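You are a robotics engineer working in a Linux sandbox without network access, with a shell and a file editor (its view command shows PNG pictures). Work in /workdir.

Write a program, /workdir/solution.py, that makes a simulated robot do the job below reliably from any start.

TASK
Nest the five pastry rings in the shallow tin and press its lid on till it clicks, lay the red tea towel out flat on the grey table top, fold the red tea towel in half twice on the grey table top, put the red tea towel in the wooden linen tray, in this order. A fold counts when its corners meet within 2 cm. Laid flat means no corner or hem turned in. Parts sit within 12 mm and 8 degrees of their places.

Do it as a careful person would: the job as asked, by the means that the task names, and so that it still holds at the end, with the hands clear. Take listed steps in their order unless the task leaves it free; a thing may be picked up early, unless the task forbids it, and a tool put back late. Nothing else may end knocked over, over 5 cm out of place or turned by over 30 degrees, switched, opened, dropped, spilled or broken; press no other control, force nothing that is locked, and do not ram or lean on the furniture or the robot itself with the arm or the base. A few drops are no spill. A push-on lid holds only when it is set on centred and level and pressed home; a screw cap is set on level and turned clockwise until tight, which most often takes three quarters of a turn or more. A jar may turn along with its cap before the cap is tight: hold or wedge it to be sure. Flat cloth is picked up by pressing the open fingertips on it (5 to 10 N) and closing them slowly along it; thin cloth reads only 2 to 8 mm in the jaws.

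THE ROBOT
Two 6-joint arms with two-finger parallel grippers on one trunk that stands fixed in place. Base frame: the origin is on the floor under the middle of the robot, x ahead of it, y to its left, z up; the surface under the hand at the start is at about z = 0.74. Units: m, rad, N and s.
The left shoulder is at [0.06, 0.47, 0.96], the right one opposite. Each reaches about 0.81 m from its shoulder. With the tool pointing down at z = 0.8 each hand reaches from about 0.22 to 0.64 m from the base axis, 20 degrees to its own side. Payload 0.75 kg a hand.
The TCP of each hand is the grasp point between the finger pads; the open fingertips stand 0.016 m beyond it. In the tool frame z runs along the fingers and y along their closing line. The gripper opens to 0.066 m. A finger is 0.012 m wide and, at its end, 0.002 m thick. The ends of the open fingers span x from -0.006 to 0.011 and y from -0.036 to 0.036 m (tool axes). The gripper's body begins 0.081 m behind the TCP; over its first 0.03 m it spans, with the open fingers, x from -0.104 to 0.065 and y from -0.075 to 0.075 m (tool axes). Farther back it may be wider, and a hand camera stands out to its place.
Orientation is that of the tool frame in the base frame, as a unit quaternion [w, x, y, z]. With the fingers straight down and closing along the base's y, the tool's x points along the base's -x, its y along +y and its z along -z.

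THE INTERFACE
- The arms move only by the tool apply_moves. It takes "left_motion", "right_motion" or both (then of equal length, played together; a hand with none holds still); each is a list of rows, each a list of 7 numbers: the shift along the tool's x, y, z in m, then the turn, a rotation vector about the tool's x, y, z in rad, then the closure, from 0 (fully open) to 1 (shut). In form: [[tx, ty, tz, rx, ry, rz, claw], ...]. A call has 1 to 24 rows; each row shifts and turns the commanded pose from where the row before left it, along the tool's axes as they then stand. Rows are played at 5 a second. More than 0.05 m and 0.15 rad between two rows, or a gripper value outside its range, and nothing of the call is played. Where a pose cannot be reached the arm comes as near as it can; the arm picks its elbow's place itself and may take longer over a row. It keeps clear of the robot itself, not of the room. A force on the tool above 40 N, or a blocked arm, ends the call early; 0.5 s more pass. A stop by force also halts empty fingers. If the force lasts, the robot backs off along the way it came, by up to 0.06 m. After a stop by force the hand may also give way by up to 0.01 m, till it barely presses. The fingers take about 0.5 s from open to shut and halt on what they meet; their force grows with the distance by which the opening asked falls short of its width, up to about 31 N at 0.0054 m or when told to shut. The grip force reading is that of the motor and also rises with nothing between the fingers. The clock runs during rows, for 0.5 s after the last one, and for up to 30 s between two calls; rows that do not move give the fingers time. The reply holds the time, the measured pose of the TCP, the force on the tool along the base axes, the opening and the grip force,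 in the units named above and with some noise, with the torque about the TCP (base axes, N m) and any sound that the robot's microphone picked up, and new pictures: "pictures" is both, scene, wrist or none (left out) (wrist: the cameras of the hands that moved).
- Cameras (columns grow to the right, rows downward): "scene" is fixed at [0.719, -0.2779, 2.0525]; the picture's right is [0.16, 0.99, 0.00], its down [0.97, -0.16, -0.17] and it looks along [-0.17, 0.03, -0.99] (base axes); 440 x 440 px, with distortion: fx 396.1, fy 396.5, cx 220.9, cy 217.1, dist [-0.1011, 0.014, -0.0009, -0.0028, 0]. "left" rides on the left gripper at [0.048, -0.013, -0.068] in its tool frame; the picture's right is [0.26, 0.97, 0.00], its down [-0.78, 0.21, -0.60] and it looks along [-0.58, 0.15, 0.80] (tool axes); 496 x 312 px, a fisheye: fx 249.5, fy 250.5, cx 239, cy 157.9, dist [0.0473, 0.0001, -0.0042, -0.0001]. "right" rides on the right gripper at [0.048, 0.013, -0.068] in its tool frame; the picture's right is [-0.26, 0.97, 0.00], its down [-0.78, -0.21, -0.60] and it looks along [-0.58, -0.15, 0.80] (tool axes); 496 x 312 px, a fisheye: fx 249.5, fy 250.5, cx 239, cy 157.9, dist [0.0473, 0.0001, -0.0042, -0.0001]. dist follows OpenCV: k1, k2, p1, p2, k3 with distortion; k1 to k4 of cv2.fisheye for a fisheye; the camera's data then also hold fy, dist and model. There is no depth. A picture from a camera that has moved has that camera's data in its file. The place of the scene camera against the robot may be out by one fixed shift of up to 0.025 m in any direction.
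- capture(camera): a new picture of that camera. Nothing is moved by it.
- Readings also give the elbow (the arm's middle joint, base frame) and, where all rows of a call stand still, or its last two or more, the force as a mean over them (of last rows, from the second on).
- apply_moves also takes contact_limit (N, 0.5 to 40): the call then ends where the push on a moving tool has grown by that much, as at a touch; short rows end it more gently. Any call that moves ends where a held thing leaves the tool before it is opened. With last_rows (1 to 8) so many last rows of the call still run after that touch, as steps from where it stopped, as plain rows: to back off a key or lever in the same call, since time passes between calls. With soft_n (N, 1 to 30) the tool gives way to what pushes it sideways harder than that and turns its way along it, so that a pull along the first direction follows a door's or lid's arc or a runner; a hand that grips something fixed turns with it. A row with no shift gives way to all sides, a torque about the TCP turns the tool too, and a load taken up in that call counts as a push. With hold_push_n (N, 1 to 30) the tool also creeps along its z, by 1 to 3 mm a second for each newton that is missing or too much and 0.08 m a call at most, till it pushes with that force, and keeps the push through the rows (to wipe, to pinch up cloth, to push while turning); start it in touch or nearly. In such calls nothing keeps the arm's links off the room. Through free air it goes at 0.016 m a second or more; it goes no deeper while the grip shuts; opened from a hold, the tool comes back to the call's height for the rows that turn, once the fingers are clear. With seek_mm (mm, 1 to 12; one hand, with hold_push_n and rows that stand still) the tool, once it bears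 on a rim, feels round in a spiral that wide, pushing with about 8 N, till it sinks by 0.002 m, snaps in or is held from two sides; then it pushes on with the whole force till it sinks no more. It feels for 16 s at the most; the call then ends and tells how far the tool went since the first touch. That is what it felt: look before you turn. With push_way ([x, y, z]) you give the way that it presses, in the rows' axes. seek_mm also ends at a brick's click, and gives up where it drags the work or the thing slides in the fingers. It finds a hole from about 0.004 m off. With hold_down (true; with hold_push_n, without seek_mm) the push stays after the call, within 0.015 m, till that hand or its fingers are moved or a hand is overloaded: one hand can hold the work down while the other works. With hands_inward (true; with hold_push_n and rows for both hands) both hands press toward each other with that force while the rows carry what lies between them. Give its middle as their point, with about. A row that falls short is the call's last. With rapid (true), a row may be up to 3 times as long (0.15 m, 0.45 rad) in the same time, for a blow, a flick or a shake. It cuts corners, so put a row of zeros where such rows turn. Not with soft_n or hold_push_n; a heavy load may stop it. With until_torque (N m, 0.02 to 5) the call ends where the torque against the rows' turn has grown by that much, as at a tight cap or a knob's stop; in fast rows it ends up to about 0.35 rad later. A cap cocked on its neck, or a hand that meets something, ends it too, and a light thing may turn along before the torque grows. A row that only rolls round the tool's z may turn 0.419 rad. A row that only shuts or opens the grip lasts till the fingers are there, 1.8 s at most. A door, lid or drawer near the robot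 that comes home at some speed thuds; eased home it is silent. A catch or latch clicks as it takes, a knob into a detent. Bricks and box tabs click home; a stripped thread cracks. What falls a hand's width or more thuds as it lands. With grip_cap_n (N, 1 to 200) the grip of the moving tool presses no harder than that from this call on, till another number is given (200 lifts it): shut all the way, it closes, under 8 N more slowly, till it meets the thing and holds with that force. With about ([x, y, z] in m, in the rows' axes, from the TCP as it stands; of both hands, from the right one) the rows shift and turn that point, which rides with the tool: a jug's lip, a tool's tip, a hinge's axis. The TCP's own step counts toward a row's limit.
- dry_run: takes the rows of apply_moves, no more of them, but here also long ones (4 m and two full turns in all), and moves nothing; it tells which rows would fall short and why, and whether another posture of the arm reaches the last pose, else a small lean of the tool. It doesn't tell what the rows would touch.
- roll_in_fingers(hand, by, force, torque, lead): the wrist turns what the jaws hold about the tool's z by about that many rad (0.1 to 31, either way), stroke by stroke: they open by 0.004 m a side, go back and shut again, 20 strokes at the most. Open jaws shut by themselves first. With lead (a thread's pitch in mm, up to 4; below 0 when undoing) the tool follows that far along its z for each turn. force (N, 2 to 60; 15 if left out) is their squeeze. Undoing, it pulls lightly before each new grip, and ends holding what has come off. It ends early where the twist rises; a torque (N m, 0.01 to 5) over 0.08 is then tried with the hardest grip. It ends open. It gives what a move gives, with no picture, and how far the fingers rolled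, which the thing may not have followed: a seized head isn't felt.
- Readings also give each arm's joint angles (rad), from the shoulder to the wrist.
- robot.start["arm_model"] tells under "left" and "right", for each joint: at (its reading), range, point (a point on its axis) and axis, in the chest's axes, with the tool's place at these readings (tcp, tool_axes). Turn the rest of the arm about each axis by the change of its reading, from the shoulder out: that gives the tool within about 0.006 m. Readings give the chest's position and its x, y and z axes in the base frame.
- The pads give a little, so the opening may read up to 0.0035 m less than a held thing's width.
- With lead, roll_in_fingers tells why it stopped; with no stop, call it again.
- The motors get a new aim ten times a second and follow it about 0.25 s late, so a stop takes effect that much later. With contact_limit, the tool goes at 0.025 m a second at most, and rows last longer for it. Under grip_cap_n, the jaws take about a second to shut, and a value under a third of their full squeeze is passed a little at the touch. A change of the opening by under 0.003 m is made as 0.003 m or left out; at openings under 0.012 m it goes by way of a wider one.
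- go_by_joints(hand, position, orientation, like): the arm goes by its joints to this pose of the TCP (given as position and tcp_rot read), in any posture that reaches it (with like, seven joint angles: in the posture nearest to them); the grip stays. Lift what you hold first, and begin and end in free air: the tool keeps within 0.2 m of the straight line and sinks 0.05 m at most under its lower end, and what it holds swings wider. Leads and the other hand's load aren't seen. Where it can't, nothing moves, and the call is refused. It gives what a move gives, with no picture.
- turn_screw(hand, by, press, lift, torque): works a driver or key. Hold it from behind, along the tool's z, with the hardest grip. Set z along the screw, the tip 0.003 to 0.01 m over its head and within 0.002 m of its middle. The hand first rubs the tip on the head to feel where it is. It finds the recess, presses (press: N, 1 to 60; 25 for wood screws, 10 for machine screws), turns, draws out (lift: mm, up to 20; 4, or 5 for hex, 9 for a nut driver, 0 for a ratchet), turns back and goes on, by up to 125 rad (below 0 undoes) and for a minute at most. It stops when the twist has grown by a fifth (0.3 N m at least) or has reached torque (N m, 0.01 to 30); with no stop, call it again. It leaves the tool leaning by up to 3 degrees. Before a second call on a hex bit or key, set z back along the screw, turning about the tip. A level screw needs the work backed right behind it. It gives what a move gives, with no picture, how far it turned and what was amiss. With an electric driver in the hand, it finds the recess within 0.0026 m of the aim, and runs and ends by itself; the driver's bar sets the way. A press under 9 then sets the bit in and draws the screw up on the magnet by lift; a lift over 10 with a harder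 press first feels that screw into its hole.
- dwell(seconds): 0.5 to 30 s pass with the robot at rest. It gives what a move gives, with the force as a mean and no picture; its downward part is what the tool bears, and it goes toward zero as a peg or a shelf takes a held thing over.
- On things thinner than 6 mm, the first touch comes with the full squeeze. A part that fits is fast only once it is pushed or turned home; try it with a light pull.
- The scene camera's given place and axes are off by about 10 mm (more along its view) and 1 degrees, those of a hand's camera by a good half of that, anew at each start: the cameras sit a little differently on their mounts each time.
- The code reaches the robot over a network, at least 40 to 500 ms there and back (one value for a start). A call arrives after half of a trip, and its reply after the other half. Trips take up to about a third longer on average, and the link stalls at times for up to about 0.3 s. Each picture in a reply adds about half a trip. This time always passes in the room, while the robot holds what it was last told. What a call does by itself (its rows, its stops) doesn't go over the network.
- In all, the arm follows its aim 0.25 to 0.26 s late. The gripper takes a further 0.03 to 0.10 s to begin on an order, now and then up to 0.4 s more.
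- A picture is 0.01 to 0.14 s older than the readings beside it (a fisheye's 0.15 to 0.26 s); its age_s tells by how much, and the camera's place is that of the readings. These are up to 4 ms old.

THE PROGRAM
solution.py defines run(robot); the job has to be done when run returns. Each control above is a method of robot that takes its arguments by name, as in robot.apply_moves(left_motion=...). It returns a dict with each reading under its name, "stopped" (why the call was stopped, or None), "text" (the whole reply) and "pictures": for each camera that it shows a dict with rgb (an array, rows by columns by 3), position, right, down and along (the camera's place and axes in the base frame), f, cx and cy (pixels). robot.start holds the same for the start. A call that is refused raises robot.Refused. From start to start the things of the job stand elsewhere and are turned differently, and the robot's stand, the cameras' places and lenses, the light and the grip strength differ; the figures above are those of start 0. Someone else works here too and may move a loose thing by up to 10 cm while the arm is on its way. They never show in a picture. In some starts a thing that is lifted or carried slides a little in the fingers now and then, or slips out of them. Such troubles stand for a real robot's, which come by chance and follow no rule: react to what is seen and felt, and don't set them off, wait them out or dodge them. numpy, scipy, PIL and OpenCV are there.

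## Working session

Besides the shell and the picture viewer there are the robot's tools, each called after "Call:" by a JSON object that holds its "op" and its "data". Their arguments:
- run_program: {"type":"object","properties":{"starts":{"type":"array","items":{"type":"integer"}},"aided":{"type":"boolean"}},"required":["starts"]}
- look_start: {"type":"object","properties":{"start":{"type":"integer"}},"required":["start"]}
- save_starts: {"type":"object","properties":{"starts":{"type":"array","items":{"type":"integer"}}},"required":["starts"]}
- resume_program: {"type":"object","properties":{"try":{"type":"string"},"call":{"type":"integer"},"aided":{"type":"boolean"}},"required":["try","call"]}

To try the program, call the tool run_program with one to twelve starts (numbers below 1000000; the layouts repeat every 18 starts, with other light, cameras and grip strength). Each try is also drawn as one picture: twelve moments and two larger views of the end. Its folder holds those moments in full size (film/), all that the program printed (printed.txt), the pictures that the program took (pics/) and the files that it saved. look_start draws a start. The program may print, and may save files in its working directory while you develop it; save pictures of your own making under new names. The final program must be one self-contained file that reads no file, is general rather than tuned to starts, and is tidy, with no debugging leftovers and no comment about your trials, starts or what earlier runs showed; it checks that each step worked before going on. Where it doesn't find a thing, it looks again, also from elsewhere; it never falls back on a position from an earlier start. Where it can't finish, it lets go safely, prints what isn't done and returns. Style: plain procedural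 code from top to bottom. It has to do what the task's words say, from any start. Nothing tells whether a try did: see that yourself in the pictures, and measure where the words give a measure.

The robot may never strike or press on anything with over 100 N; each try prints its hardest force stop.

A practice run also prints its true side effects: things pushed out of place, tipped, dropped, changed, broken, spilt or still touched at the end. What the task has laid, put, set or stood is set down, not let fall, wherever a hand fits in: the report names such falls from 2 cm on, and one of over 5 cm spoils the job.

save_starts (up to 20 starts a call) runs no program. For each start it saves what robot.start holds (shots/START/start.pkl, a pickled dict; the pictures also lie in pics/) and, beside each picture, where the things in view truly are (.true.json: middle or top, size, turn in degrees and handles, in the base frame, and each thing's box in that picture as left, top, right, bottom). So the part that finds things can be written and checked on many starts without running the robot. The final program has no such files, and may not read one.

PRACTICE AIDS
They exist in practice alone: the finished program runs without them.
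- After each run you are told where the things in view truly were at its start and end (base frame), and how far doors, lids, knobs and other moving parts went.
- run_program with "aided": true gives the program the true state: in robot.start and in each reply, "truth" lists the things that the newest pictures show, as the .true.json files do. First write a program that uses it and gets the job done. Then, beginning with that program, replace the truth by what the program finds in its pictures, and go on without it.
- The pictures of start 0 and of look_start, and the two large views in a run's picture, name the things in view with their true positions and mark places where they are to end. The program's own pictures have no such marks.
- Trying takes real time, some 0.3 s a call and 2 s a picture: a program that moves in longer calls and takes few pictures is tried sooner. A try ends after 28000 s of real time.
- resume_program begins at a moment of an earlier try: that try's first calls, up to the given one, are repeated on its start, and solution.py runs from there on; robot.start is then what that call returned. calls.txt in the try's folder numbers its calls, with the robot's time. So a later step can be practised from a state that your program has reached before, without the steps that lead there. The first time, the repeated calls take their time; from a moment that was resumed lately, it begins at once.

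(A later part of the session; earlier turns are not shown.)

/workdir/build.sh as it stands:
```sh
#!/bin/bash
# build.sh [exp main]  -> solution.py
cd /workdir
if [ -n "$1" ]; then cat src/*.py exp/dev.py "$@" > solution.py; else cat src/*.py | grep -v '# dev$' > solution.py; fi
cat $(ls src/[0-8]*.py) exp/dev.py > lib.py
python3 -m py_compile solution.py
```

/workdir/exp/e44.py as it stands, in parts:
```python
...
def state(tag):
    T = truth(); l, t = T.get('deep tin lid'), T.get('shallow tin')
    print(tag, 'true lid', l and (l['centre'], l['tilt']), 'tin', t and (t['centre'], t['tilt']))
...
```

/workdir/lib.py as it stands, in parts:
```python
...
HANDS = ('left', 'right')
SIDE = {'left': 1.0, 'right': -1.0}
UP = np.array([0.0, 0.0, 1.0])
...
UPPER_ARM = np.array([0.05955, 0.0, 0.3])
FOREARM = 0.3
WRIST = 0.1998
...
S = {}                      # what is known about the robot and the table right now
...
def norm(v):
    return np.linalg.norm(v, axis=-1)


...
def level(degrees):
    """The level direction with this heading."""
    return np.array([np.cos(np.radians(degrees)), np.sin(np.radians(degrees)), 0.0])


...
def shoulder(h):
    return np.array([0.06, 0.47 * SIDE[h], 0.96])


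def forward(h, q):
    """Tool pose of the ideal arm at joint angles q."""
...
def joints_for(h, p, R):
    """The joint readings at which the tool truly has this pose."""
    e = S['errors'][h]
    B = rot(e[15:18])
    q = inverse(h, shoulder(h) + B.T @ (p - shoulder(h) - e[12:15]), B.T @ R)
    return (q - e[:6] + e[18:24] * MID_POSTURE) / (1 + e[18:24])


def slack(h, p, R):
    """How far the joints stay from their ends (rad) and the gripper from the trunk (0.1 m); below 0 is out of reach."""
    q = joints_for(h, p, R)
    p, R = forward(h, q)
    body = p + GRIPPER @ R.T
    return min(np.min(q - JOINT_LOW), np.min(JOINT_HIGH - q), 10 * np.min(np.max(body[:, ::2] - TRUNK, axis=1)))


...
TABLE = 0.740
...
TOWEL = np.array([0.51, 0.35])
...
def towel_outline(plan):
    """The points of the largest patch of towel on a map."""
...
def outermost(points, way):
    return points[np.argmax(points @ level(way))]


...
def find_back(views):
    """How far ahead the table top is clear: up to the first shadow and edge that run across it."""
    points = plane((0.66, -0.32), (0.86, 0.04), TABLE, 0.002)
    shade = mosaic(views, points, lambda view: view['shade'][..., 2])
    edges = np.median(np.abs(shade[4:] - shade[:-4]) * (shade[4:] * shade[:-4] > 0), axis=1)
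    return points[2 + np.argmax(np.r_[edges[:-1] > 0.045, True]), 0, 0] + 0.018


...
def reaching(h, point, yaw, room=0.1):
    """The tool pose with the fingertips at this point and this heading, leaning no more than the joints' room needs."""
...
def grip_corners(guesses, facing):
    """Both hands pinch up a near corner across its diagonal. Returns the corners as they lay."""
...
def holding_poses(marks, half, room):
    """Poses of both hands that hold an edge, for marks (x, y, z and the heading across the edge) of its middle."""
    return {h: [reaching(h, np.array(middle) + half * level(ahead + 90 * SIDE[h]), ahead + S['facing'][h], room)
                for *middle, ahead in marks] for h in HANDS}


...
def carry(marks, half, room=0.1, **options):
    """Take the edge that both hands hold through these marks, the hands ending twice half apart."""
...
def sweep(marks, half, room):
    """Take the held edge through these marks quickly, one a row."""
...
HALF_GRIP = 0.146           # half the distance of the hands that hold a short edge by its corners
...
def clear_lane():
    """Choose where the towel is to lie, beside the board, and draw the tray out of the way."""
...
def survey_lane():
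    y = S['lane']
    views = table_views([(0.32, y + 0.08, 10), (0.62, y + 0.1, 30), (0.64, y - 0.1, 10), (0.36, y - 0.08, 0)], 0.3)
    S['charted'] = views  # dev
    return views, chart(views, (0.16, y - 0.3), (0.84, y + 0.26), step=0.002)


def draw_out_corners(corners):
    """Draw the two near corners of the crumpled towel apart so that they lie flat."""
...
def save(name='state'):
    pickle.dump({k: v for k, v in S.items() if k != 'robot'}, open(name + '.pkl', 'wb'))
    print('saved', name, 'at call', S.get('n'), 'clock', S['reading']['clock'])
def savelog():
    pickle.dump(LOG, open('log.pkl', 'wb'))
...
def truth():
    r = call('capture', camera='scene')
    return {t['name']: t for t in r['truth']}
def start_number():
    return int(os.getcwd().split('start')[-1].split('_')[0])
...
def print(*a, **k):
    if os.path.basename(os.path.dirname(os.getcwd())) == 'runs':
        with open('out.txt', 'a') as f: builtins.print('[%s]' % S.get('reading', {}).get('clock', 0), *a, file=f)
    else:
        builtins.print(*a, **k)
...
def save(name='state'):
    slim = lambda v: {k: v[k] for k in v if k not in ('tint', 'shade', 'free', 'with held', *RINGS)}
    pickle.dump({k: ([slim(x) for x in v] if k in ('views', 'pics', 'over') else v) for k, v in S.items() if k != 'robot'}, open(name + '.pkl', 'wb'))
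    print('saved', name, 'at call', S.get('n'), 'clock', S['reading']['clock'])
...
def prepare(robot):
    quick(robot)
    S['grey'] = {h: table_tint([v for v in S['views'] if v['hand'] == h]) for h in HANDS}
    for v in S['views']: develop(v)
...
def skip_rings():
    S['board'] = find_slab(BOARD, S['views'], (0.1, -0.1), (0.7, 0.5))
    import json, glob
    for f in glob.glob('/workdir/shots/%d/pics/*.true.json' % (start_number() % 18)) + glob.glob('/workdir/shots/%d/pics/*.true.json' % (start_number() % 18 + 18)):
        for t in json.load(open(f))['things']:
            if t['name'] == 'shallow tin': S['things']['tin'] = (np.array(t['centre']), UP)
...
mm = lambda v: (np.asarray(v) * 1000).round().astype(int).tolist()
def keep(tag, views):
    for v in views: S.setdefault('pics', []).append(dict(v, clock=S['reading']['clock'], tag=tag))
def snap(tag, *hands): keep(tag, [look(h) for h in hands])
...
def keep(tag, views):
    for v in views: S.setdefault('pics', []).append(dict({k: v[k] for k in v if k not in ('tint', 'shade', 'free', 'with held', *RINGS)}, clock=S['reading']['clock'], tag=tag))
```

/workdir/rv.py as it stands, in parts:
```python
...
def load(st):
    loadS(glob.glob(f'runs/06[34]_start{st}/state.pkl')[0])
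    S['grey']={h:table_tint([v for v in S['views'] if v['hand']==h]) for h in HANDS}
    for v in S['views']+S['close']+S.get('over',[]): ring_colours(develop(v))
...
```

```bash
cd /workdir && cat > t163.py <<'EOF'
import sys,glob,pickle,re,os
from lib import *
for d in sorted(glob.glob('runs/%s_start*'%sys.argv[1]),key=lambda d:(int(d[-2:])//2%2,d)):
    if not os.path.exists(d+'/state.pkl'): continue
    st=pickle.load(open(d+'/state.pkl','rb')); P=st.get('pairs',[]); out=open(d+'/out.txt').read()
    ways=[(float(a),float(b)) for a,b in re.findall(r'\[([\d.]+)\] folded .*\] (\S+)',out)]
    Q=[p for p in P if p[0] in('spun','gripped','drag','TRAY')]
    if len(Q)<3: continue
    M=np.array([level(ways[-1][1]),level(ways[-1][1]+90),UP]); f=lambda v,n=2:','.join(map(str,mm(M@v)[:n]))
    print(d[5:], re.findall(r"scraped \[.\] .*",out))
    for name,k in zip('ABC',range(3)): print('   ',name,' '.join('%-8s'%f(p[2][k]-p[2][3]) for p in Q))
    print('   Dz',' '.join('%-8d'%mm(p[2][3][2]-TABLE) for p in Q))
EOF
python3 t163.py 128
```

```text
128_start64 ["scraped [3] [('right', 0.0099, 24.4)]"]
    A 6,1      7,1      7,2      7,2      8,1      7,2      1,3      4,3      4,3     
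    B 7,-8     8,-8     8,-7     8,-7     9,-7     8,-8     4,-5     7,-6     7,-6    
    C 6,4      6,4      0,4      -2,3     -2,3     -2,2     -8,-1    -7,-1    -7,-1   
   Dz 1        1        1        1        1        1        46       7        7       
128_start65 ["scraped [3] [('right', 0.0096, 26.8)]"]
    A 9,4      9,4      9,5      9,4      8,4      9,2      -1,4     10,3     10,3    
    B 14,-6    15,-5    14,-3    14,-4    13,-4    13,-7    -5,-4    12,-5    12,-5   
    C 13,10    13,8     2,11     1,9      0,8      2,3      -5,3     -1,1     -1,1    
   Dz 1        1        1        1        1        1        37       7        7       
128_start69 ["scraped [3] [('right', 0.0037, 33.0)]"]
    A 3,-3     2,-5     3,-4     3,-4     3,-4     -4,-4    -2,-6    -2,-6    -3,-5   
    B 15,-12   14,-15   15,-13   15,-14   15,-13   7,-20    9,-19    9,-20    9,-20   
    C 12,-6    8,-10    8,-9     7,-10    8,-11    -7,-22   -7,-23   -7,-21   -5,-22  
   Dz 1        1        1        1        1        36       7        7        7       
128_start38 ["scraped [3] [('right', 0.003, 32.7)]"]
    A 11,5     12,4     12,2     13,1     13,2     8,6      -1,4     0,4      0,4     
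    B 7,-5     7,-4     7,-5     6,-6     6,-6     3,-3     -4,-6    -6,-5    -6,-6   
    C 2,15     -1,14    0,14     2,14     1,14     -4,16    -9,13    -16,14   -16,13  
   Dz 1        1        1        1        1        1        36       7        7       
128_start62 ["scraped [3] [('right', 0.0108, 18.7)]"]
    A 6,5      6,6      5,6      6,5      6,5      6,5      -4,4     -2,4     -1,4    
    B -10,4    -11,5    -13,5    -12,5    -14,6    -13,6    -20,6    -20,5    -20,5   
    C 3,3      3,4      -1,5     0,2      -1,2     0,3      -10,2    -11,2    -9,1    
   Dz 1        1        1        1        1        1        43       7        7       
128_start63 ["scraped [3] [('right', 0.0097, 29.5)]"]
    A 8,3      7,2      8,3      8,3      8,4      7,2      5,3      8,3      8,3     
    B 11,-3    10,-4    11,-3    11,-3    11,-2    10,-4    6,-3     9,0      10,-2   
    C 6,15     5,16     -1,17    -1,18    -2,18    2,14     -8,13    -6,15    -6,15   
   Dz 1        1        1        1        1        1        42       7        7       
128_start66 ["scraped [3] [('right', 0.0018, 32.9)]"]
    A 6,11     7,12     6,12     6,12     7,12     5,12     -1,10    -1,10    -1,10   
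    B 26,37    25,39    17,44    19,42    22,43    20,43    16,40    11,45    10,45   
    C 25,12    21,9     8,9      7,8      7,8      7,11     -4,8     -2,10    -2,10   
   Dz 1        1        1        1        1        1        36       7        7       
128_start67 ["scraped [3] [('right', 0.003, 29.8)]"]
    A 6,9      7,9      7,8      8,7      8,8      10,6     -3,7     3,7      2,6     
    B 2,7      1,9      3,8      3,7      4,7      10,4     -7,5     2,7      1,6     
    C -3,6     -6,6     -6,8     -6,7     -5,7     0,2      -13,3    -15,6    -15,5   
   Dz 1        1        1        1        1        3        16       7        7       
128_start70 ["scraped [3] [('right', 0.0029, 29.9)]"]
    A 6,5      6,5      6,5      6,4      6,5      3,6      -3,5     -1,5     -1,6    
    B 15,2     15,3     15,4     14,2     15,3     7,1      4,4      6,2      7,3     
    C 8,12     4,12     2,11     0,9      -1,9     -3,3     -3,6     -13,6    -11,6   
   Dz 1        1        1        1        1        1        37       7        7       
```

```bash
cd /workdir && grep -E 'flat near|flat\?|scraped|corners flatten|short' runs/128_start72/out.txt | cut -c1-200 | sed 's/np.True_/T/g; s/np.False_/F/g'; grep -E 'flat near' runs/127_start72/out.txt runs/12[78]_start71/out.txt runs/128_start38/out.txt | cut -c1-200; cat t102.py; python3 t102.py 128_start72 127_start72
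```

```text
[81.5] corners flatten {'left': ([0.2478, -0.0368, 0.743], -74, 0.93), 'right': ([0.2458, -0.36, 0.743], 63, 0.97)}
[105.8] scraped [1, 1] [('left', 0.0022, 25.5), ('right', 0.0022, 27.9)]
[156.8] flat near 0.215 towel [[0.187, -0.035, 0.741], [0.223, -0.38, 0.741], [0.685, -0.395, 0.745], [0.697, -0.045, 0.743]] open 0.98 top 0.768
[156.8] flat? [[0.189, -0.035], [0.223, -0.382], [0.69, -0.395], [0.705, -0.045]] sides [0.349 0.468 0.35  0.516] tucked [F, F, F, F] area 0.99 scores [0.67 0.85 0.94 0
[162.0] corners flatten {'left': ([0.1899, -0.0339, 0.743], -41, 0.93), 'right': ([0.2223, -0.3819, 0.743], 63, 0.91)}
[178.0] corners flatten {'left': ([0.239, -0.026, 0.743], -47, 0.94), 'right': ([0.2383, -0.3762, 0.743], 59, 0.91)}
[199.9] scraped [1, 1] [('left', 0.0023, 17.5), ('right', 0.007, 19.5)]
[252.0] flat near 0.215 towel [[0.221, -0.025, 0.741], [0.231, -0.366, 0.741], [0.493, -0.436, 0.741], [0.581, -0.113, 0.741]] open 0.69 top 0.782
[252.0] flat? [[0.222, -0.024], [0.235, -0.378], [0.557, -0.443], [0.588, -0.117]] sides [0.355 0.328 0.328 0.378] tucked [F, F, F, T] area 0.69 scores [0.93 0.8  0.9  0
[257.4] corners flatten {'left': ([0.2229, -0.023, 0.743], -48, 0.94), 'right': ([0.2299, -0.368, 0.743], 46, 0.87)}
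[274.5] corners flatten {'left': ([0.2326, -0.0342, 0.743], -47, 0.95), 'right': ([0.2453, -0.3796, 0.743], 49, 0.85)}
[292.9] a move fell short: stopped in row 6 (right hand): the held thing left the tool; the commanded pose is now the measured one
[296.1] scraped [1, 2] [('left', 0.002, 27.8), ('right', 0.002, 28.0)]
[347.5] flat near 0.215 towel [[0.206, -0.032, 0.741], [0.216, -0.356, 0.741], [0.657, -0.413, 0.744], [0.685, -0.06, 0.741]] open 0.94 top 0.76
[347.5] flat? [[0.206, -0.023], [0.194, -0.358], [0.66, -0.414], [0.691, -0.061]] sides [0.335 0.47  0.354 0.486] tucked [F, F, F, F] area 0.96 scores [0.69 0.81 0.95 0
[352.6] corners flatten {'left': ([0.1968, -0.0335, 0.743], -36, 0.83), 'right': ([0.1962, -0.3588, 0.743], 34, 0.73)}
[367.7] corners flatten {'left': ([0.2544, -0.032, 0.743], -40, 0.87), 'right': ([0.239, -0.3481, 0.743], 20, 0.68)}
[388.9] a move fell short: stopped in row 6 (right hand): the held thing left the tool; the commanded pose is now the measured one
[397.1] scraped [2, 1] [('left', 0.0022, 28.1), ('right', 0.0119, 26.4)]
[425.6] flat near 0.215 towel [[0.211, -0.066, 0.744], [0.359, -0.358, 0.743], [0.659, -0.412, 0.744], [0.684, -0.06, 0.741]] open 0.83 top 0.771
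[425.6] flat? [[0.197, -0.064], [0.306, -0.384], [0.661, -0.413], [0.69, -0.061]] sides [0.339 0.356 0.353 0.493] tucked [T, F, F, F] area 0.84 scores [0.7  0.9  0.95 0.
[431.0] corners flatten {'left': ([0.192, -0.0696, 0.743], -16, 0.73), 'right': ([0.3086, -0.3827, 0.743], 44, 0.92)}
[442.3] corners flatten {'left': ([0.2253, -0.0557, 0.743], -32, 0.93), 'right': ([0.3092, -0.3824, 0.743], 44, 0.91)}
[466.2] scraped [1, 3] [('left', 0.0022, 28.0), ('right', 0.0029, 28.0)]
[520.0] flat near 0.215 towel [[0.22, -0.024, 0.741], [0.255, -0.367, 0.749], [0.532, -0.442, 0.774], [0.615, -0.179, 0.741]] open 0.68 top 0.774
[520.0] flat? [[0.214, -0.026], [0.211, -0.367], [0.542, -0.463], [0.62, -0.18]] sides [0.34  0.345 0.294 0.435] tucked [F, T, F, T] area 0.67 scores [0.87 0.86 0.61 0.94
[525.1] corners flatten {'left': ([0.2153, -0.026, 0.743], -38, 0.89), 'right': ([0.2181, -0.3709, 0.743], 29, 0.83)}
[541.0] corners flatten {'left': ([0.2458, -0.0246, 0.743], -42, 0.91), 'right': ([0.2528, -0.3739, 0.743], 31, 0.82)}
runs/127_start72/out.txt:[519.8] flat near 0.215 towel [[0.197, -0.03, 0.741], [0.223, -0.376, 0.741], [0.583, -0.384, 0.744], [0.573, -0.042, 0.742]] open 0.75 top 0.795
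runs/127_start72/out.txt:[616.4] flat near 0.215 towel [[0.213, -0.026, 0.741], [0.222, -0.36, 0.741], [0.676, -0.408, 0.746], [0.693, -0.058, 0.741]] open 0.93 top 0.765
runs/127_start72/out.txt:[726.6] flat near 0.215 towel [[0.209, -0.037, 0.741], [0.215, -0.385, 0.741], [0.702, -0.395, 0.744], [0.721, -0.042, 0.743]] open 0.99 top 0.757
runs/127_start71/out.txt:[542.5] flat near 0.241 towel [[0.245, 0.049, 0.741], [0.254, -0.297, 0.741], [0.759, -0.297, 0.741], [0.758, 0.053, 0.741]] open 1.0 top 0.75
runs/128_start71/out.txt:[175.6] flat near 0.239 towel [[0.245, 0.033, 0.741], [0.286, -0.3, 0.741], [0.598, -0.308, 0.745], [0.591, 0.041, 0.747]] open 0.68 top 0.774
runs/128_start71/out.txt:[267.2] flat near 0.239 towel [[0.229, 0.037, 0.741], [0.25, -0.299, 0.741], [0.733, -0.319, 0.746], [0.743, 0.032, 0.741]] open 1.0 top 0.768
runs/128_start38/out.txt:[148.5] flat near 0.215 towel [[0.206, 0.0, 0.741], [0.215, -0.344, 0.741], [0.718, -0.341, 0.741], [0.715, 0.009, 0.741]] open 0.99 top 0.751
import sys,glob,pickle
from viz import *
ims=[]
for r in sys.argv[1:]:
  for d in sorted(glob.glob('runs/%s*'%r)):
    st=pickle.load(open(d+'/state.pkl','rb'))
    big=[c for c in st['charts'] if c.shape[0]>300]
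    seen=set()
    for c in big:
        key=c[20:].sum()//200000
        t=tuple(c[:16,:28].ravel()[::7])
        if t in seen: ims[-1]=c; continue
        seen.add(t); ims.append(c)
grid(ims,6)
```

View /workdir/v/a.png

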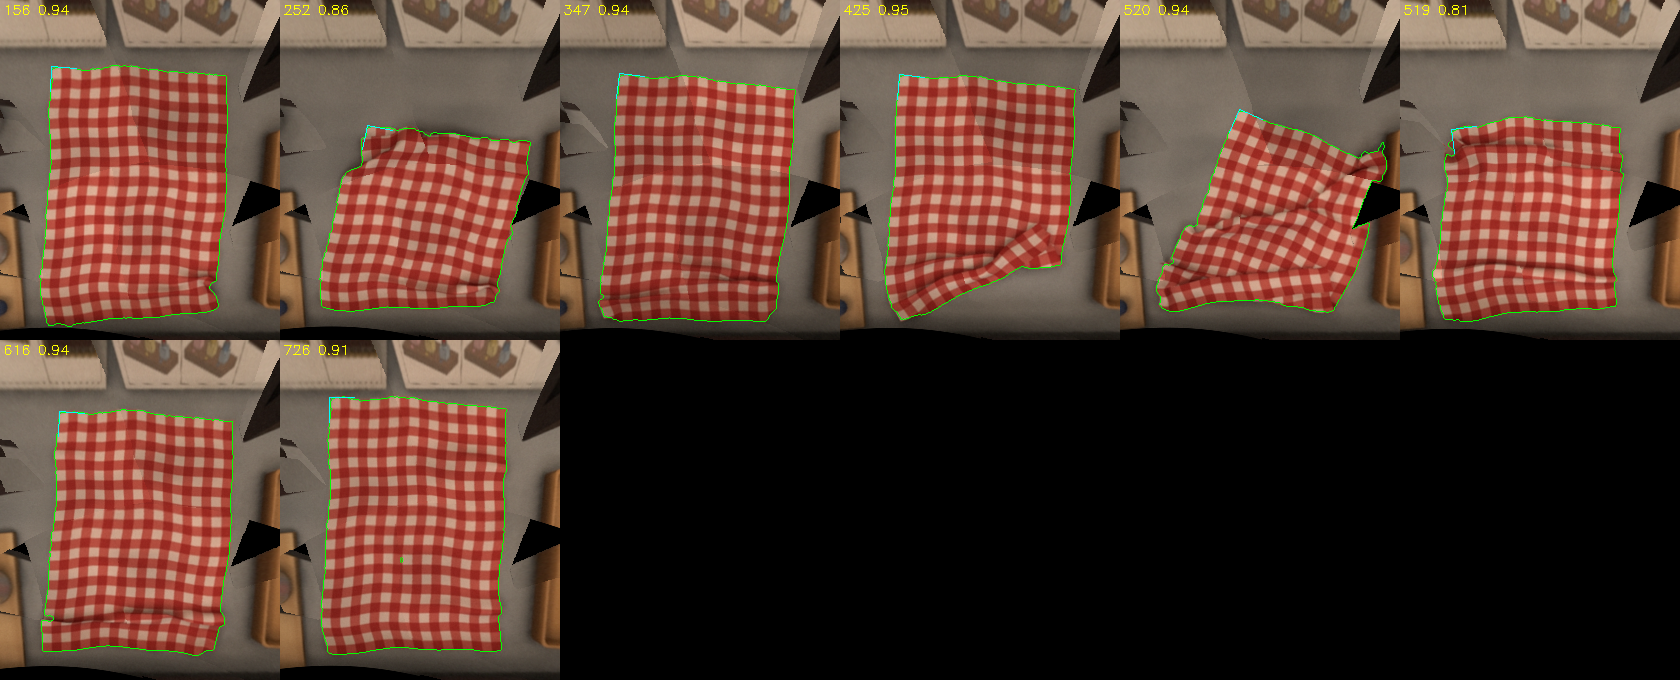

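```bash
cd /workdir && cat tl.py; python3 tl.py 128_start72 105 140 | cut -c1-120; python3 tl.py 128_start71 125 160 | cut -c1-120;  python3 tl.py 128_start64 85 120 | cut -c1-120
```

```text
import pickle,sys
from lib import *
d='runs/'+sys.argv[1]; a,b=float(sys.argv[2]),float(sys.argv[3]); hs=[h for h in HANDS if len(sys.argv)<5 or h[0] in sys.argv[4]]
st=pickle.load(open(d+'/state.pkl','rb')); log=pickle.load(open(d+'/log.pkl','rb')); S.update(st); S['reading']={}
for l in log:
    S['reading'].update(l['r']); t=S['reading'].get('clock',0)
    if l['control']!='capture' and a<t<b: print(t,' '.join('%s tip %s lead %s z %s F %s gap %.1f |'%(h[0],mm(tips(h)),mm(l['cmd'][h][0]-read_pose(h)[0]),tool(h)[1][:,2].round(2).tolist(),np.round(S['reading'][h+'_contact_force']).astype(int).tolist(),1000*gap(h)) for h in hs),(l['r'].get('stopped') or '')[:60],[k[:20] for k in l['r'] if 'reach' in k] or '')
105.8 l tip [269, -77, 767] lead [-4, -2, -2] z [-0.15, -0.07, -0.99] F [-7, 17, 2] gap 2.2 | r tip [265, -318, 772] lea
109.0 l tip [319, -54, 891] lead [4, 2, -2] z [0.0, 0.01, -1.0] F [-8, 12, -2] gap 2.2 | r tip [319, -347, 893] lead [4,
114.6 l tip [285, -53, 1297] lead [-2, 3, 14] z [0.35, -0.81, -0.47] F [1, -2, -3] gap 2.2 | r tip [284, -345, 1295] lea
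116.9 l tip [285, -53, 1298] lead [-1, 3, 13] z [0.35, -0.81, -0.47] F [3, -2, -2] gap 2.2 | r tip [284, -346, 1296] lea
119.5 l tip [460, -55, 1015] lead [-4, 0, -2] z [0.35, -0.47, -0.81] F [-5, 6, -2] gap 2.2 | r tip [456, -347, 1021] lea
124.4 l tip [263, -57, 761] lead [2, 2, -3] z [0.01, -0.0, -1.0] F [-5, 12, 2] gap 2.3 | r tip [264, -346, 761] lead [0,
126.5 l tip [264, -58, 761] lead [1, 2, -3] z [0.01, -0.01, -1.0] F [-4, 8, 3] gap 2.3 | r tip [264, -347, 744] lead [-2
128.2 l tip [257, -41, 749] lead [-5, -2, 9] z [0.0, 0.01, -1.0] F [6, -13, -4] gap 36.0 | r tip [256, -353, 749] lead [
130.5 l tip [257, -40, 749] lead [-5, -2, 9] z [0.0, 0.01, -1.0] F [6, -13, -4] gap 36.0 | r tip [267, -343, 745] lead [
132.0 l tip [253, -45, 743] lead [-5, -2, -4] z [0.0, 0.0, -1.0] F [-4, 11, 3] gap 36.0 | r tip [264, -343, 743] lead [-
133.3 l tip [251, -44, 742] lead [-5, -3, 9] z [0.01, -0.01, -1.0] F [5, -13, -4] gap 36.0 | r tip [265, -343, 743] lead
135.1 l tip [251, -44, 741] lead [-10, 9, -20] z [0.01, -0.03, -1.0] F [2, -2, 14] gap 35.8 | r tip [265, -343, 742] lea
136.8 l tip [245, -37, 741] lead [-2, 4, 0] z [-0.04, -0.09, -1.0] F [4, -10, 1] gap 36.2 | r tip [245, -361, 743] lead 
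138.9 l tip [248, -38, 809] lead [1, -3, 10] z [-0.04, -0.09, -1.0] F [2, -2, -4] gap 36.0 | r tip [246, -361, 805] lead
127.3 l tip [346, 22, 1294] lead [1, 3, 7] z [0.44, -0.7, -0.56] F [4, -8, 5] gap 2.0 | r tip [349, -270, 1294] lead [4,
128.8 l tip [346, 22, 1294] lead [1, 3, 7] z [0.44, -0.7, -0.56] F [3, -7, 5] gap 2.0 | r tip [349, -270, 1294] lead [4,
130.9 l tip [625, 20, 1279] lead [-104, -12, -249] z [0.78, -0.63, -0.05] F [1, -1, 2] gap 2.0 | r tip [621, -267, 1269]
136.7 l tip [416, 19, 934] lead [-4, 1, -3] z [0.03, -0.03, -1.0] F [1, 0, 2] gap 2.2 | r tip [426, -271, 941] lead [-13
140.5 l tip [291, 17, 754] lead [-2, 2, 4] z [0.02, -0.01, -1.0] F [-5, 8, 3] gap 2.2 | r tip [301, -272, 760] lead [-12
142.6 l tip [291, 17, 754] lead [-3, 2, 4] z [0.02, -0.0, -1.0] F [-4, 6, 2] gap 2.2 | r tip [301, -271, 744] lead [-18,
144.5 l tip [284, 34, 744] lead [-8, -2, 13] z [0.01, 0.01, -1.0] F [6, -10, -5] gap 36.0 | r tip [294, -277, 748] lead 
147.2 l tip [284, 34, 744] lead [-8, -2, 13] z [0.01, 0.01, -1.0] F [4, -8, -5] gap 36.0 | r tip [305, -269, 744] lead [
149.3 l tip [284, 30, 739] lead [-14, 2, -4] z [0.02, -0.01, -1.0] F [-3, 8, 10] gap 35.7 | r tip [302, -272, 743] lead 
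151.2 l tip [274, 35, 740] lead [-8, -3, 13] z [0.02, -0.01, -1.0] F [5, -9, -5] gap 36.0 | r tip [284, -286, 743] lead 
153.7 l tip [278, 33, 797] lead [-2, -4, 17] z [0.03, -0.02, -1.0] F [0, 0, -5] gap 36.0 | r tip [297, -285, 804] lead [
154.8 l tip [277, 35, 793] lead [-1, -6, 21] z [0.03, -0.01, -1.0] F [1, -1, 3] gap 36.0 | r tip [298, -284, 805] lead [
159.3 l tip [294, 244, 949] lead [2, 1, 8] z [-0.02, 0.01, -1.0] F [4, -6, 1] gap 66.0 | r tip [299, -284, 806] lead [-1
85.4 l tip [257, -18, 742] lead [-3, 8, -13] z [-0.23, -0.14, -0.96] F [3, -5, 10] gap 53.6 | r tip [258, -301, 742] lea
86.3 l tip [257, -17, 743] lead [-3, 8, -14] z [-0.2, -0.18, -0.96] F [2, -5, 11] gap 54.1 | r tip [258, -301, 743] lead
87.1 l tip [257, -17, 743] lead [-4, 7, -14] z [-0.25, -0.1, -0.96] F [-2, 6, 10] gap 54.0 | r tip [259, -303, 743] lead
87.8 l tip [257, -17, 742] lead [-3, 8, -13] z [-0.23, -0.12, -0.97] F [2, -5, 10] gap 53.6 | r tip [259, -303, 742] lea
88.6 l tip [257, -17, 742] lead [-3, 8, -13] z [-0.23, -0.14, -0.96] F [2, -6, 9] gap 53.8 | r tip [259, -303, 742] lead
90.4 l tip [262, -26, 742] lead [-2, 5, -13] z [-0.22, -0.14, -0.97] F [-5, 8, 10] gap 32.0 | r tip [261, -298, 742] lea
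92.2 l tip [267, -35, 742] lead [-2, 5, -14] z [-0.21, -0.17, -0.96] F [-5, 9, 13] gap 10.9 | r tip [268, -284, 742] lea
93.1 l tip [268, -37, 742] lead [-3, 6, -14] z [-0.21, -0.17, -0.96] F [-2, 3, 11] gap 2.6 | r tip [270, -281, 742] lead
94.1 l tip [268, -37, 742] lead [-3, 6, -14] z [-0.21, -0.17, -0.96] F [-2, 2, 9] gap 3.2 | r tip [270, -281, 742] lead 
95.0 l tip [268, -37, 742] lead [-3, 6, -14] z [-0.21, -0.17, -0.96] F [-1, 3, 10] gap 2.3 | r tip [270, -281, 742] lead
97.0 l tip [270, -37, 771] lead [-2, -6, 14] z [-0.22, -0.12, -0.97] F [1, -1, -5] gap 2.2 | r tip [271, -279, 771] lead
99.5 l tip [318, -16, 890] lead [5, 5, -3] z [0.0, -0.01, -1.0] F [-8, 10, -1] gap 2.3 | r tip [319, -303, 892] lead [5,
105.0 l tip [323, -14, 1294] lead [4, 7, 8] z [0.4, -0.74, -0.53] F [5, -13, 10] gap 2.1 | r tip [329, -306, 1295] lead 
106.2 l tip [323, -13, 1294] lead [4, 7, 8] z [0.4, -0.74, -0.53] F [6, -12, 10] gap 2.1 | r tip [329, -306, 1296] lead 
108.5 l tip [495, -15, 1017] lead [1, 0, 0] z [0.37, -0.42, -0.83] F [-9, 12, -5] gap 2.1 | r tip [496, -304, 1018] lead
113.3 l tip [294, -14, 759] lead [2, 2, -2] z [0.0, -0.0, -1.0] F [-3, 4, 2] gap 2.1 | r tip [294, -301, 762] lead [3, -
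115.1 l tip [295, -14, 759] lead [2, 2, -2] z [0.0, -0.0, -1.0] F [-3, 3, 1] gap 2.1 | r tip [295, -301, 745] lead [-1, 
116.7 l tip [286, 4, 749] lead [-2, -3, 8] z [-0.0, 0.01, -1.0] F [6, -11, -5] gap 35.5 | r tip [285, -310, 749] lead [-
118.8 l tip [285, 4, 749] lead [-2, -3, 8] z [-0.0, 0.01, -1.0] F [5, -10, -4] gap 35.5 | r tip [296, -298, 745] lead [1
```

```bash
cd /workdir && python3 - <<'EOF'
import pickle,glob
from lib import *
log=pickle.load(open('runs/128_start71/log.pkl','rb'))
for l in log:
    if 128<l['r'].get('clock',0)<137: print({k:v for k,v in l['r'].items() if k not in('pictures','truth') and 'chest' not in k and 'torque' not in k and 'elbow' not in k})
EOF
grep -n -B1 -A3 '130\.9' runs/128_start71/calls.txt | cut -c1-600; ls runs/128_start71/.link | head
```

```text
{'stopped': None, 'clock': 128.8, 'left_position': [0.344, 0.0384, 1.3034], 'left_tcp_rot': [0.08, -0.305, 0.831, -0.459], 'left_contact_force': [2.8, -7.2, 4.7], 'left_mean force': [2.91, -7.26, 4.65], 'left_finger_gap': 0.002, 'left_grip_force': 27.8, 'left_joint angles': [0.962, 0.154, 0.0, 0.817, 0.075, 1.204, 1.674], 'right_position': [0.3464, -0.2791, 1.309], 'right_tcp_rot': [0.194, 0.39, 0.856, 0.276], 'right_contact_force': [-4.7, -1.4, -9.4], 'right_mean force': [-4.9, -1.78, -9.05], 'right_finger_gap': 0.0022, 'right_grip_force': 28.1, 'right_joint angles': [0.621, -0.223, 0.0, 1.075, -0.058, 1.602, 1.454], "left joints allow a turn about the tool's z of": [4.712, -1.396], "right joints allow a turn about the tool's z of": [1.571, -4.363]}
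{'stopped': None, 'clock': 130.9, 'left_position': [0.6208, 0.0426, 1.2812], 'left_tcp_rot': [0.28, -0.33, 0.648, -0.627], 'left_contact_force': [1.3, -0.6, 1.5], 'left_finger_gap': 0.002, 'left_grip_force': 28.0, 'left_joint angles': [0.639, 0.756, 0.0, 0.271, 0.075, 0.604, 1.557], 'left hand out of reach, approached as far as the arm can': 'row 3 (row 3: the arm is stretched; short by 0.003 m and 0.0 rad)', 'right_position': [0.6062, -0.2657, 1.2812], 'right_tcp_rot': [0.361, 0.415, 0.739, 0.389], 'right_contact_force': [-13.7, -4.3, -10.5], 'right_finger_gap': 0.0022, 'right_grip_force': 27.8, 'right_joint angles': [0.379, 0.262, 0.0, 0.845, -0.077, 0.916, 1.408], "left joints allow a turn about the tool's z of": [4.538, -1.396], "right joints allow a turn about the tool's z of": [1.571, -4.363]}
{'stopped': None, 'clock': 136.7, 'left_position': [0.4203, 0.0259, 0.9529], 'left_tcp_rot': [-0.014, -0.389, 0.921, -0.025], 'left_contact_force': [0.6, -0.3, 1.6], 'left_finger_gap': 0.0022, 'left_grip_force': 28.3, 'left_joint angles': [0.874, 0.866, 0.0, 0.562, 0.044, 1.674, 1.677], 'right_position': [0.4319, -0.2708, 0.9573], 'right_tcp_rot': [0.043, 0.375, 0.926, -0.002], 'right_contact_force': [9.1, 5.1, 0.1], 'right_finger_gap': 0.0022, 'right_grip_force': 27.5, 'right_joint angles': [0.525, 0.218, 0.0, 1.634, -0.073, 1.239, 1.316], "left joints allow a turn about the tool's z of": [4.712, -1.222], "right joints allow a turn about the tool's z of": [1.745, -4.363]}
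50-50 128.8 s apply_moves
51:51 130.9 s apply_moves
52-52 136.7 s apply_moves
53-53 140.5 s apply_moves
54-54 142.6 s apply_movesls: cannot access 'runs/128_start71/.link': No such file or directory
```

```bash
cd /workdir && grep -h -o 'fell short: .*' runs/1[12][0-9]_*/out.txt | sed -E 's/[0-9.]+/N/g' | cut -c1-130 | sort | uniq -c | sort -rn | head -12; grep -l 'stretched' runs/12[0-9]_*/out.txt runs/11[7-9]_*/out.txt; grep -h 'stretched' runs/12[0-9]_*/out.txt | cut -c1-160; sed -n '/^def slack/,/^$/p;/^def inverse/,/^$/p;/^def joints_for/,/^$/p' src/10_base.py
```

```text
     33 fell short: stopped in row N (right hand): the held thing left the tool; the commanded pose is now the measured one
     11 fell short: ["row N (row N: the arm would meet the robot's body; short by N m and N rad)"]
      8 fell short: stopped in row N (left hand): the held thing left the tool; the commanded pose is now the measured one
      6 fell short: ['row N (row N: the arm is stretched; short by N m and N rad)']
      4 fell short: stopped in row N (right hand): the force on the tool passed its limit at N N (the readings are from after the stop); t
      2 fell short: ['row N (row N: joint N at its end (N is at the shoulder); short by N m and N rad)']
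      1 fell short: stopped in row N (left hand): the force on the tool passed its limit at N N (the readings are from after the stop); th
      1 fell short: ["row N (row N: the arm can't take that pose from this posture; short by N m and N rad)"]
runs/121_start47/out.txt
runs/128_start71/out.txt
runs/117_start46/out.txt
runs/117_start47/out.txt
runs/117_start49/out.txt
[138.4] a move fell short: ['row 3 (row 3: the arm is stretched; short by 0.006 m and 0.017 rad)']
[130.9] a move fell short: ['row 3 (row 3: the arm is stretched; short by 0.003 m and 0.0 rad)']
def inverse(h, p, R):
    """Joint angles of the ideal arm, elbow up; the arm is stretched toward a pose that is too far."""
    s = -SIDE[h]
    w = p - WRIST * R[:, 2] - shoulder(h)
    turn = np.arctan2(w[1], w[0])
    length, crook = norm(UPPER_ARM), np.arctan2(UPPER_ARM[0], UPPER_ARM[2])
    bend = np.arccos(np.clip((w @ w - length ** 2 - FOREARM ** 2) / (2 * length * FOREARM), -1, 1))
    lean = np.arctan2(np.hypot(w[0], w[1]), w[2]) - np.arctan2(FOREARM * np.sin(bend), length + FOREARM * np.cos(bend))
    M = (rot_z(turn) @ rot_y(lean + bend)).T @ R
    return np.array([s * turn, lean - crook, bend + crook, s * np.arctan2(M[1, 2], M[0, 2]),
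                     np.arccos(np.clip(M[2, 2], -1, 1)), s * np.arctan2(M[2, 1], -M[2, 0])])

def joints_for(h, p, R):
    """The joint readings at which the tool truly has this pose."""
    e = S['errors'][h]
    B = rot(e[15:18])
    q = inverse(h, shoulder(h) + B.T @ (p - shoulder(h) - e[12:15]), B.T @ R)
    return (q - e[:6] + e[18:24] * MID_POSTURE) / (1 + e[18:24])

def slack(h, p, R):
    """How far the joints stay from their ends (rad) and the gripper from the trunk (0.1 m); below 0 is out of reach."""
    q = joints_for(h, p, R)
    p, R = forward(h, q)
    body = p + GRIPPER @ R.T
    return min(np.min(q - JOINT_LOW), np.min(JOINT_HIGH - q), 10 * np.min(np.max(body[:, ::2] - TRUNK, axis=1)))
```

```bash
cd /workdir && sed -n 1,75p src/10_base.py | grep -nE 'JOINT|UPPER|FOREARM|WRIST|TRUNK'; python3 - <<'EOF'
import pickle,glob
from lib import *
for d,near in (('128_start71',0.239),('128_start72',0.215),('128_start64',0.245),('128_start38',0.215),('128_start62',0.245)):
    S.update(pickle.load(open('runs/%s/state.pkl'%d,'rb')))
    y,far,room=S['lane'],near+0.4,0.5
    while slack('left', *reaching('left', np.array([far, y + HALF_GRIP, TABLE + 0.535]), 45, room)) < 0.14: far-=0.005
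    print(d,'lane %.3f far %.3f'%(y,far),'lead',S['lead']['left'].round(3).tolist())
    S['facing']={'left':45,'right':-45}
    stroke = [(0.19, 0.555), (0.095, 0.55), (0.008, 0.54), (0.0, 0.535), (0.0, 0.495), (0.015, 0.41), (0.055, 0.34), (0.11, 0.28)]
    P=holding_poses([(far - back, y, TABLE + z, 0) for back, z in stroke], HALF_GRIP, room)['left']
    for p,R in P[1:6]:
        q=joints_for('left',p,R); c=forward('left',q); print('   ',q.round(2),'wrist dist %.4f'%norm(c[0]-WRIST*c[1][:,2]-shoulder('left')),'of %.4f'%(norm(UPPER_ARM)+FOREARM))
EOF
```

```text
19:TRUNK = np.array([0.162, 0.91])     # front and top of the platform that the arms stand on
20:UPPER_ARM = np.array([0.05955, 0.0, 0.3])
21:FOREARM = 0.3
22:WRIST = 0.1998
23:JOINT_LOW = np.array([-2.9, -1.7, 0.25, -2.9, 0.25, -2.9])
24:JOINT_HIGH = np.array([2.9, 1.195, 3.0, 2.9, 2.15, 2.9])
128_start71 lane -0.126 far 0.629 lead [[-0.003, -0.004, -0.015, 0.006, 0.002, 0.003], [0.0, -0.012, -0.014, -0.002, -0.006, 0.0]]
    [0.73 0.41 0.7  0.06 0.71 1.55] wrist dist 0.5870 of 0.6059
    [0.64 0.68 0.43 0.06 0.51 1.55] wrist dist 0.6017 of 0.6059
    [0.64 0.68 0.47 0.07 0.43 1.55] wrist dist 0.6001 of 0.6059
    [0.64 0.66 0.54 0.06 0.51 1.54] wrist dist 0.5967 of 0.6059
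    [0.65 0.63 0.69 0.06 0.67 1.52] wrist dist 0.5873 of 0.6059
128_start72 lane -0.200 far 0.570 lead [[-0.0, 0.008, -0.001, 0.003, -0.0, 0.002], [0.002, 0.006, -0.002, 0.0, -0.004, 0.004]]
    [0.88 0.47 0.63 0.03 0.71 1.56] wrist dist 0.5919 of 0.6059
    [0.79 0.71 0.4  0.03 0.48 1.54] wrist dist 0.6026 of 0.6059
    [0.78 0.71 0.45 0.03 0.4  1.53] wrist dist 0.6009 of 0.6059
    [0.78 0.68 0.54 0.03 0.48 1.54] wrist dist 0.5968 of 0.6059
    [0.8  0.65 0.69 0.03 0.64 1.55] wrist dist 0.5875 of 0.6059
128_start64 lane -0.158 far 0.615 lead [[-0.001, 0.007, 0.008, 0.005, 0.002, -0.004], [0.001, -0.002, -0.001, -0.001, -0.009, -0.006]]
    [ 0.81  0.45  0.67 -0.02  0.66  1.55] wrist dist 0.5888 of 0.6059
    [ 0.73  0.69  0.47 -0.02  0.37  1.55] wrist dist 0.6001 of 0.6059
    [ 0.72  0.74  0.4  -0.02  0.4   1.55] wrist dist 0.6027 of 0.6059
    [ 0.72  0.7   0.5  -0.02  0.47  1.54] wrist dist 0.5987 of 0.6059
    [ 0.73  0.66  0.67 -0.03  0.62  1.53] wrist dist 0.5890 of 0.6059
128_start38 lane -0.166 far 0.600 lead [[-0.001, -0.007, 0.018, 0.004, -0.016, 0.004], [0.002, -0.018, 0.017, -0.003, -0.016, -0.003]]
    [ 0.86  0.45  0.68 -0.06  0.68  1.55] wrist dist 0.5885 of 0.6059
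    [ 0.77  0.7   0.43 -0.06  0.47  1.54] wrist dist 0.6019 of 0.6059
    [ 0.76  0.71  0.46 -0.06  0.39  1.54] wrist dist 0.6005 of 0.6059
    [ 0.76  0.68  0.55 -0.06  0.47  1.53] wrist dist 0.5964 of 0.6059
    [ 0.78  0.65  0.7  -0.06  0.63  1.53] wrist dist 0.5868 of 0.6059
128_start62 lane -0.095 far 0.645 lead [[-0.009, 0.007, 0.008, -0.0, 0.008, -0.005], [-0.004, -0.001, -0.0, -0.004, -0.009, -0.002]]
    [0.7  0.39 0.72 0.01 0.78 1.53] wrist dist 0.5854 of 0.6059
    [0.62 0.61 0.57 0.01 0.47 1.54] wrist dist 0.5955 of 0.6059
    [0.61 0.65 0.51 0.01 0.49 1.54] wrist dist 0.5983 of 0.6059
    [0.61 0.64 0.56 0.01 0.58 1.52] wrist dist 0.5956 of 0.6059
    [0.62 0.62 0.69 0.01 0.75 1.48] wrist dist 0.5871 of 0.6059
```

```bash
cd /workdir
cat > exp/e77.py <<'EOF'
def swing_try(near, v):
    y, far, room, slant = S['lane'], near + 0.40, 0.5, 0.0
    while slack('left', *reaching('left', np.array([far, y + slant + HALF_GRIP, TABLE + 0.535]), 45, room)) < 0.22:
        if slant < 0.02: slant += 0.005
        else: far -= 0.005
    k = (1, 1.14)[v % 2]
    zs = ((0.555, 0.55, 0.54, 0.535, 0.495, 0.41, 0.34, 0.28), (0.555, 0.55, 0.545, 0.535, 0.52, 0.45, 0.36, 0.28))[v // 2]
    backs = (0.19 * k, 0.095 * k, 0.008 * k, 0, 0, 0.015, 0.055, 0.11)
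    carry([(0.32, y, TABLE + 0.15, 0)], HALF_GRIP)
    carry([(far - 0.28 * k, y + slant, TABLE + 0.555, 0)], HALF_GRIP, room, rest=12)
    t0 = S['reading']['clock']
    sweep([(far - back, y + slant, TABLE + z, 0) for back, z in zip(backs, zs)], HALF_GRIP, room)
    dt = S['reading']['clock'] - t0
    a = np.array(truth()['red tea towel']['own_corners'])
    if S['throws'] < 4: snap('swung', *HANDS)
    carry([(near + 0.135, y, TABLE + 0.13, 0), (near + 0.05, y, TABLE + 0.05, 0), (near + 0.036, y, TABLE + 0.03, 0),
           (near + 0.046, y, TABLE + 0.02, 0)], HALF_GRIP, speed=0.12)
    if S['throws'] < 4: snap('laid', *HANDS)
    t = truth()['red tea towel']; b = np.array(t['own_corners'])
    print('THROW', S['throws'], 'v', v, 'far %.3f slant %.3f dt %.1f' % (far, slant, dt), 'reach', mm(a[2:, 0] - far), 'end', mm(b[2:, 0] - near), 'y', mm(b[2:, 1] - y), 'open', t['lies_open'])
    S['throws'] += 1
def run(robot):
    prepare(robot); S['limit'] = 330; S['variant'] = 1; S['pics'] = []; S['throws'] = 0
    try:
        skip_rings(); S['views'] = []; clear_lane()
        views, plan = survey_lane()
        near = np.clip(find_back(views) - TOWEL[0] - 0.035, 0.215, 0.25)
        outline = towel_outline(plan)
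        corners = {h: outermost(outline, 135 * SIDE[h]) for h in HANDS}
        draw_out_corners(corners)
        grip_corners({h: (corners[h], -45 * SIDE[h], 0) for h in HANDS}, {'left': 45, 'right': -45})
        print('near', near, 'lane', S['lane'])
        for n in range(8):
            swing_try(near, (start_number() + n) % 4)
    except Exception:
        print('Error', traceback.format_exc()[-500:])
    save(); savelog()
EOF
./build.sh exp/e77.py
```

```text
(no output)
```

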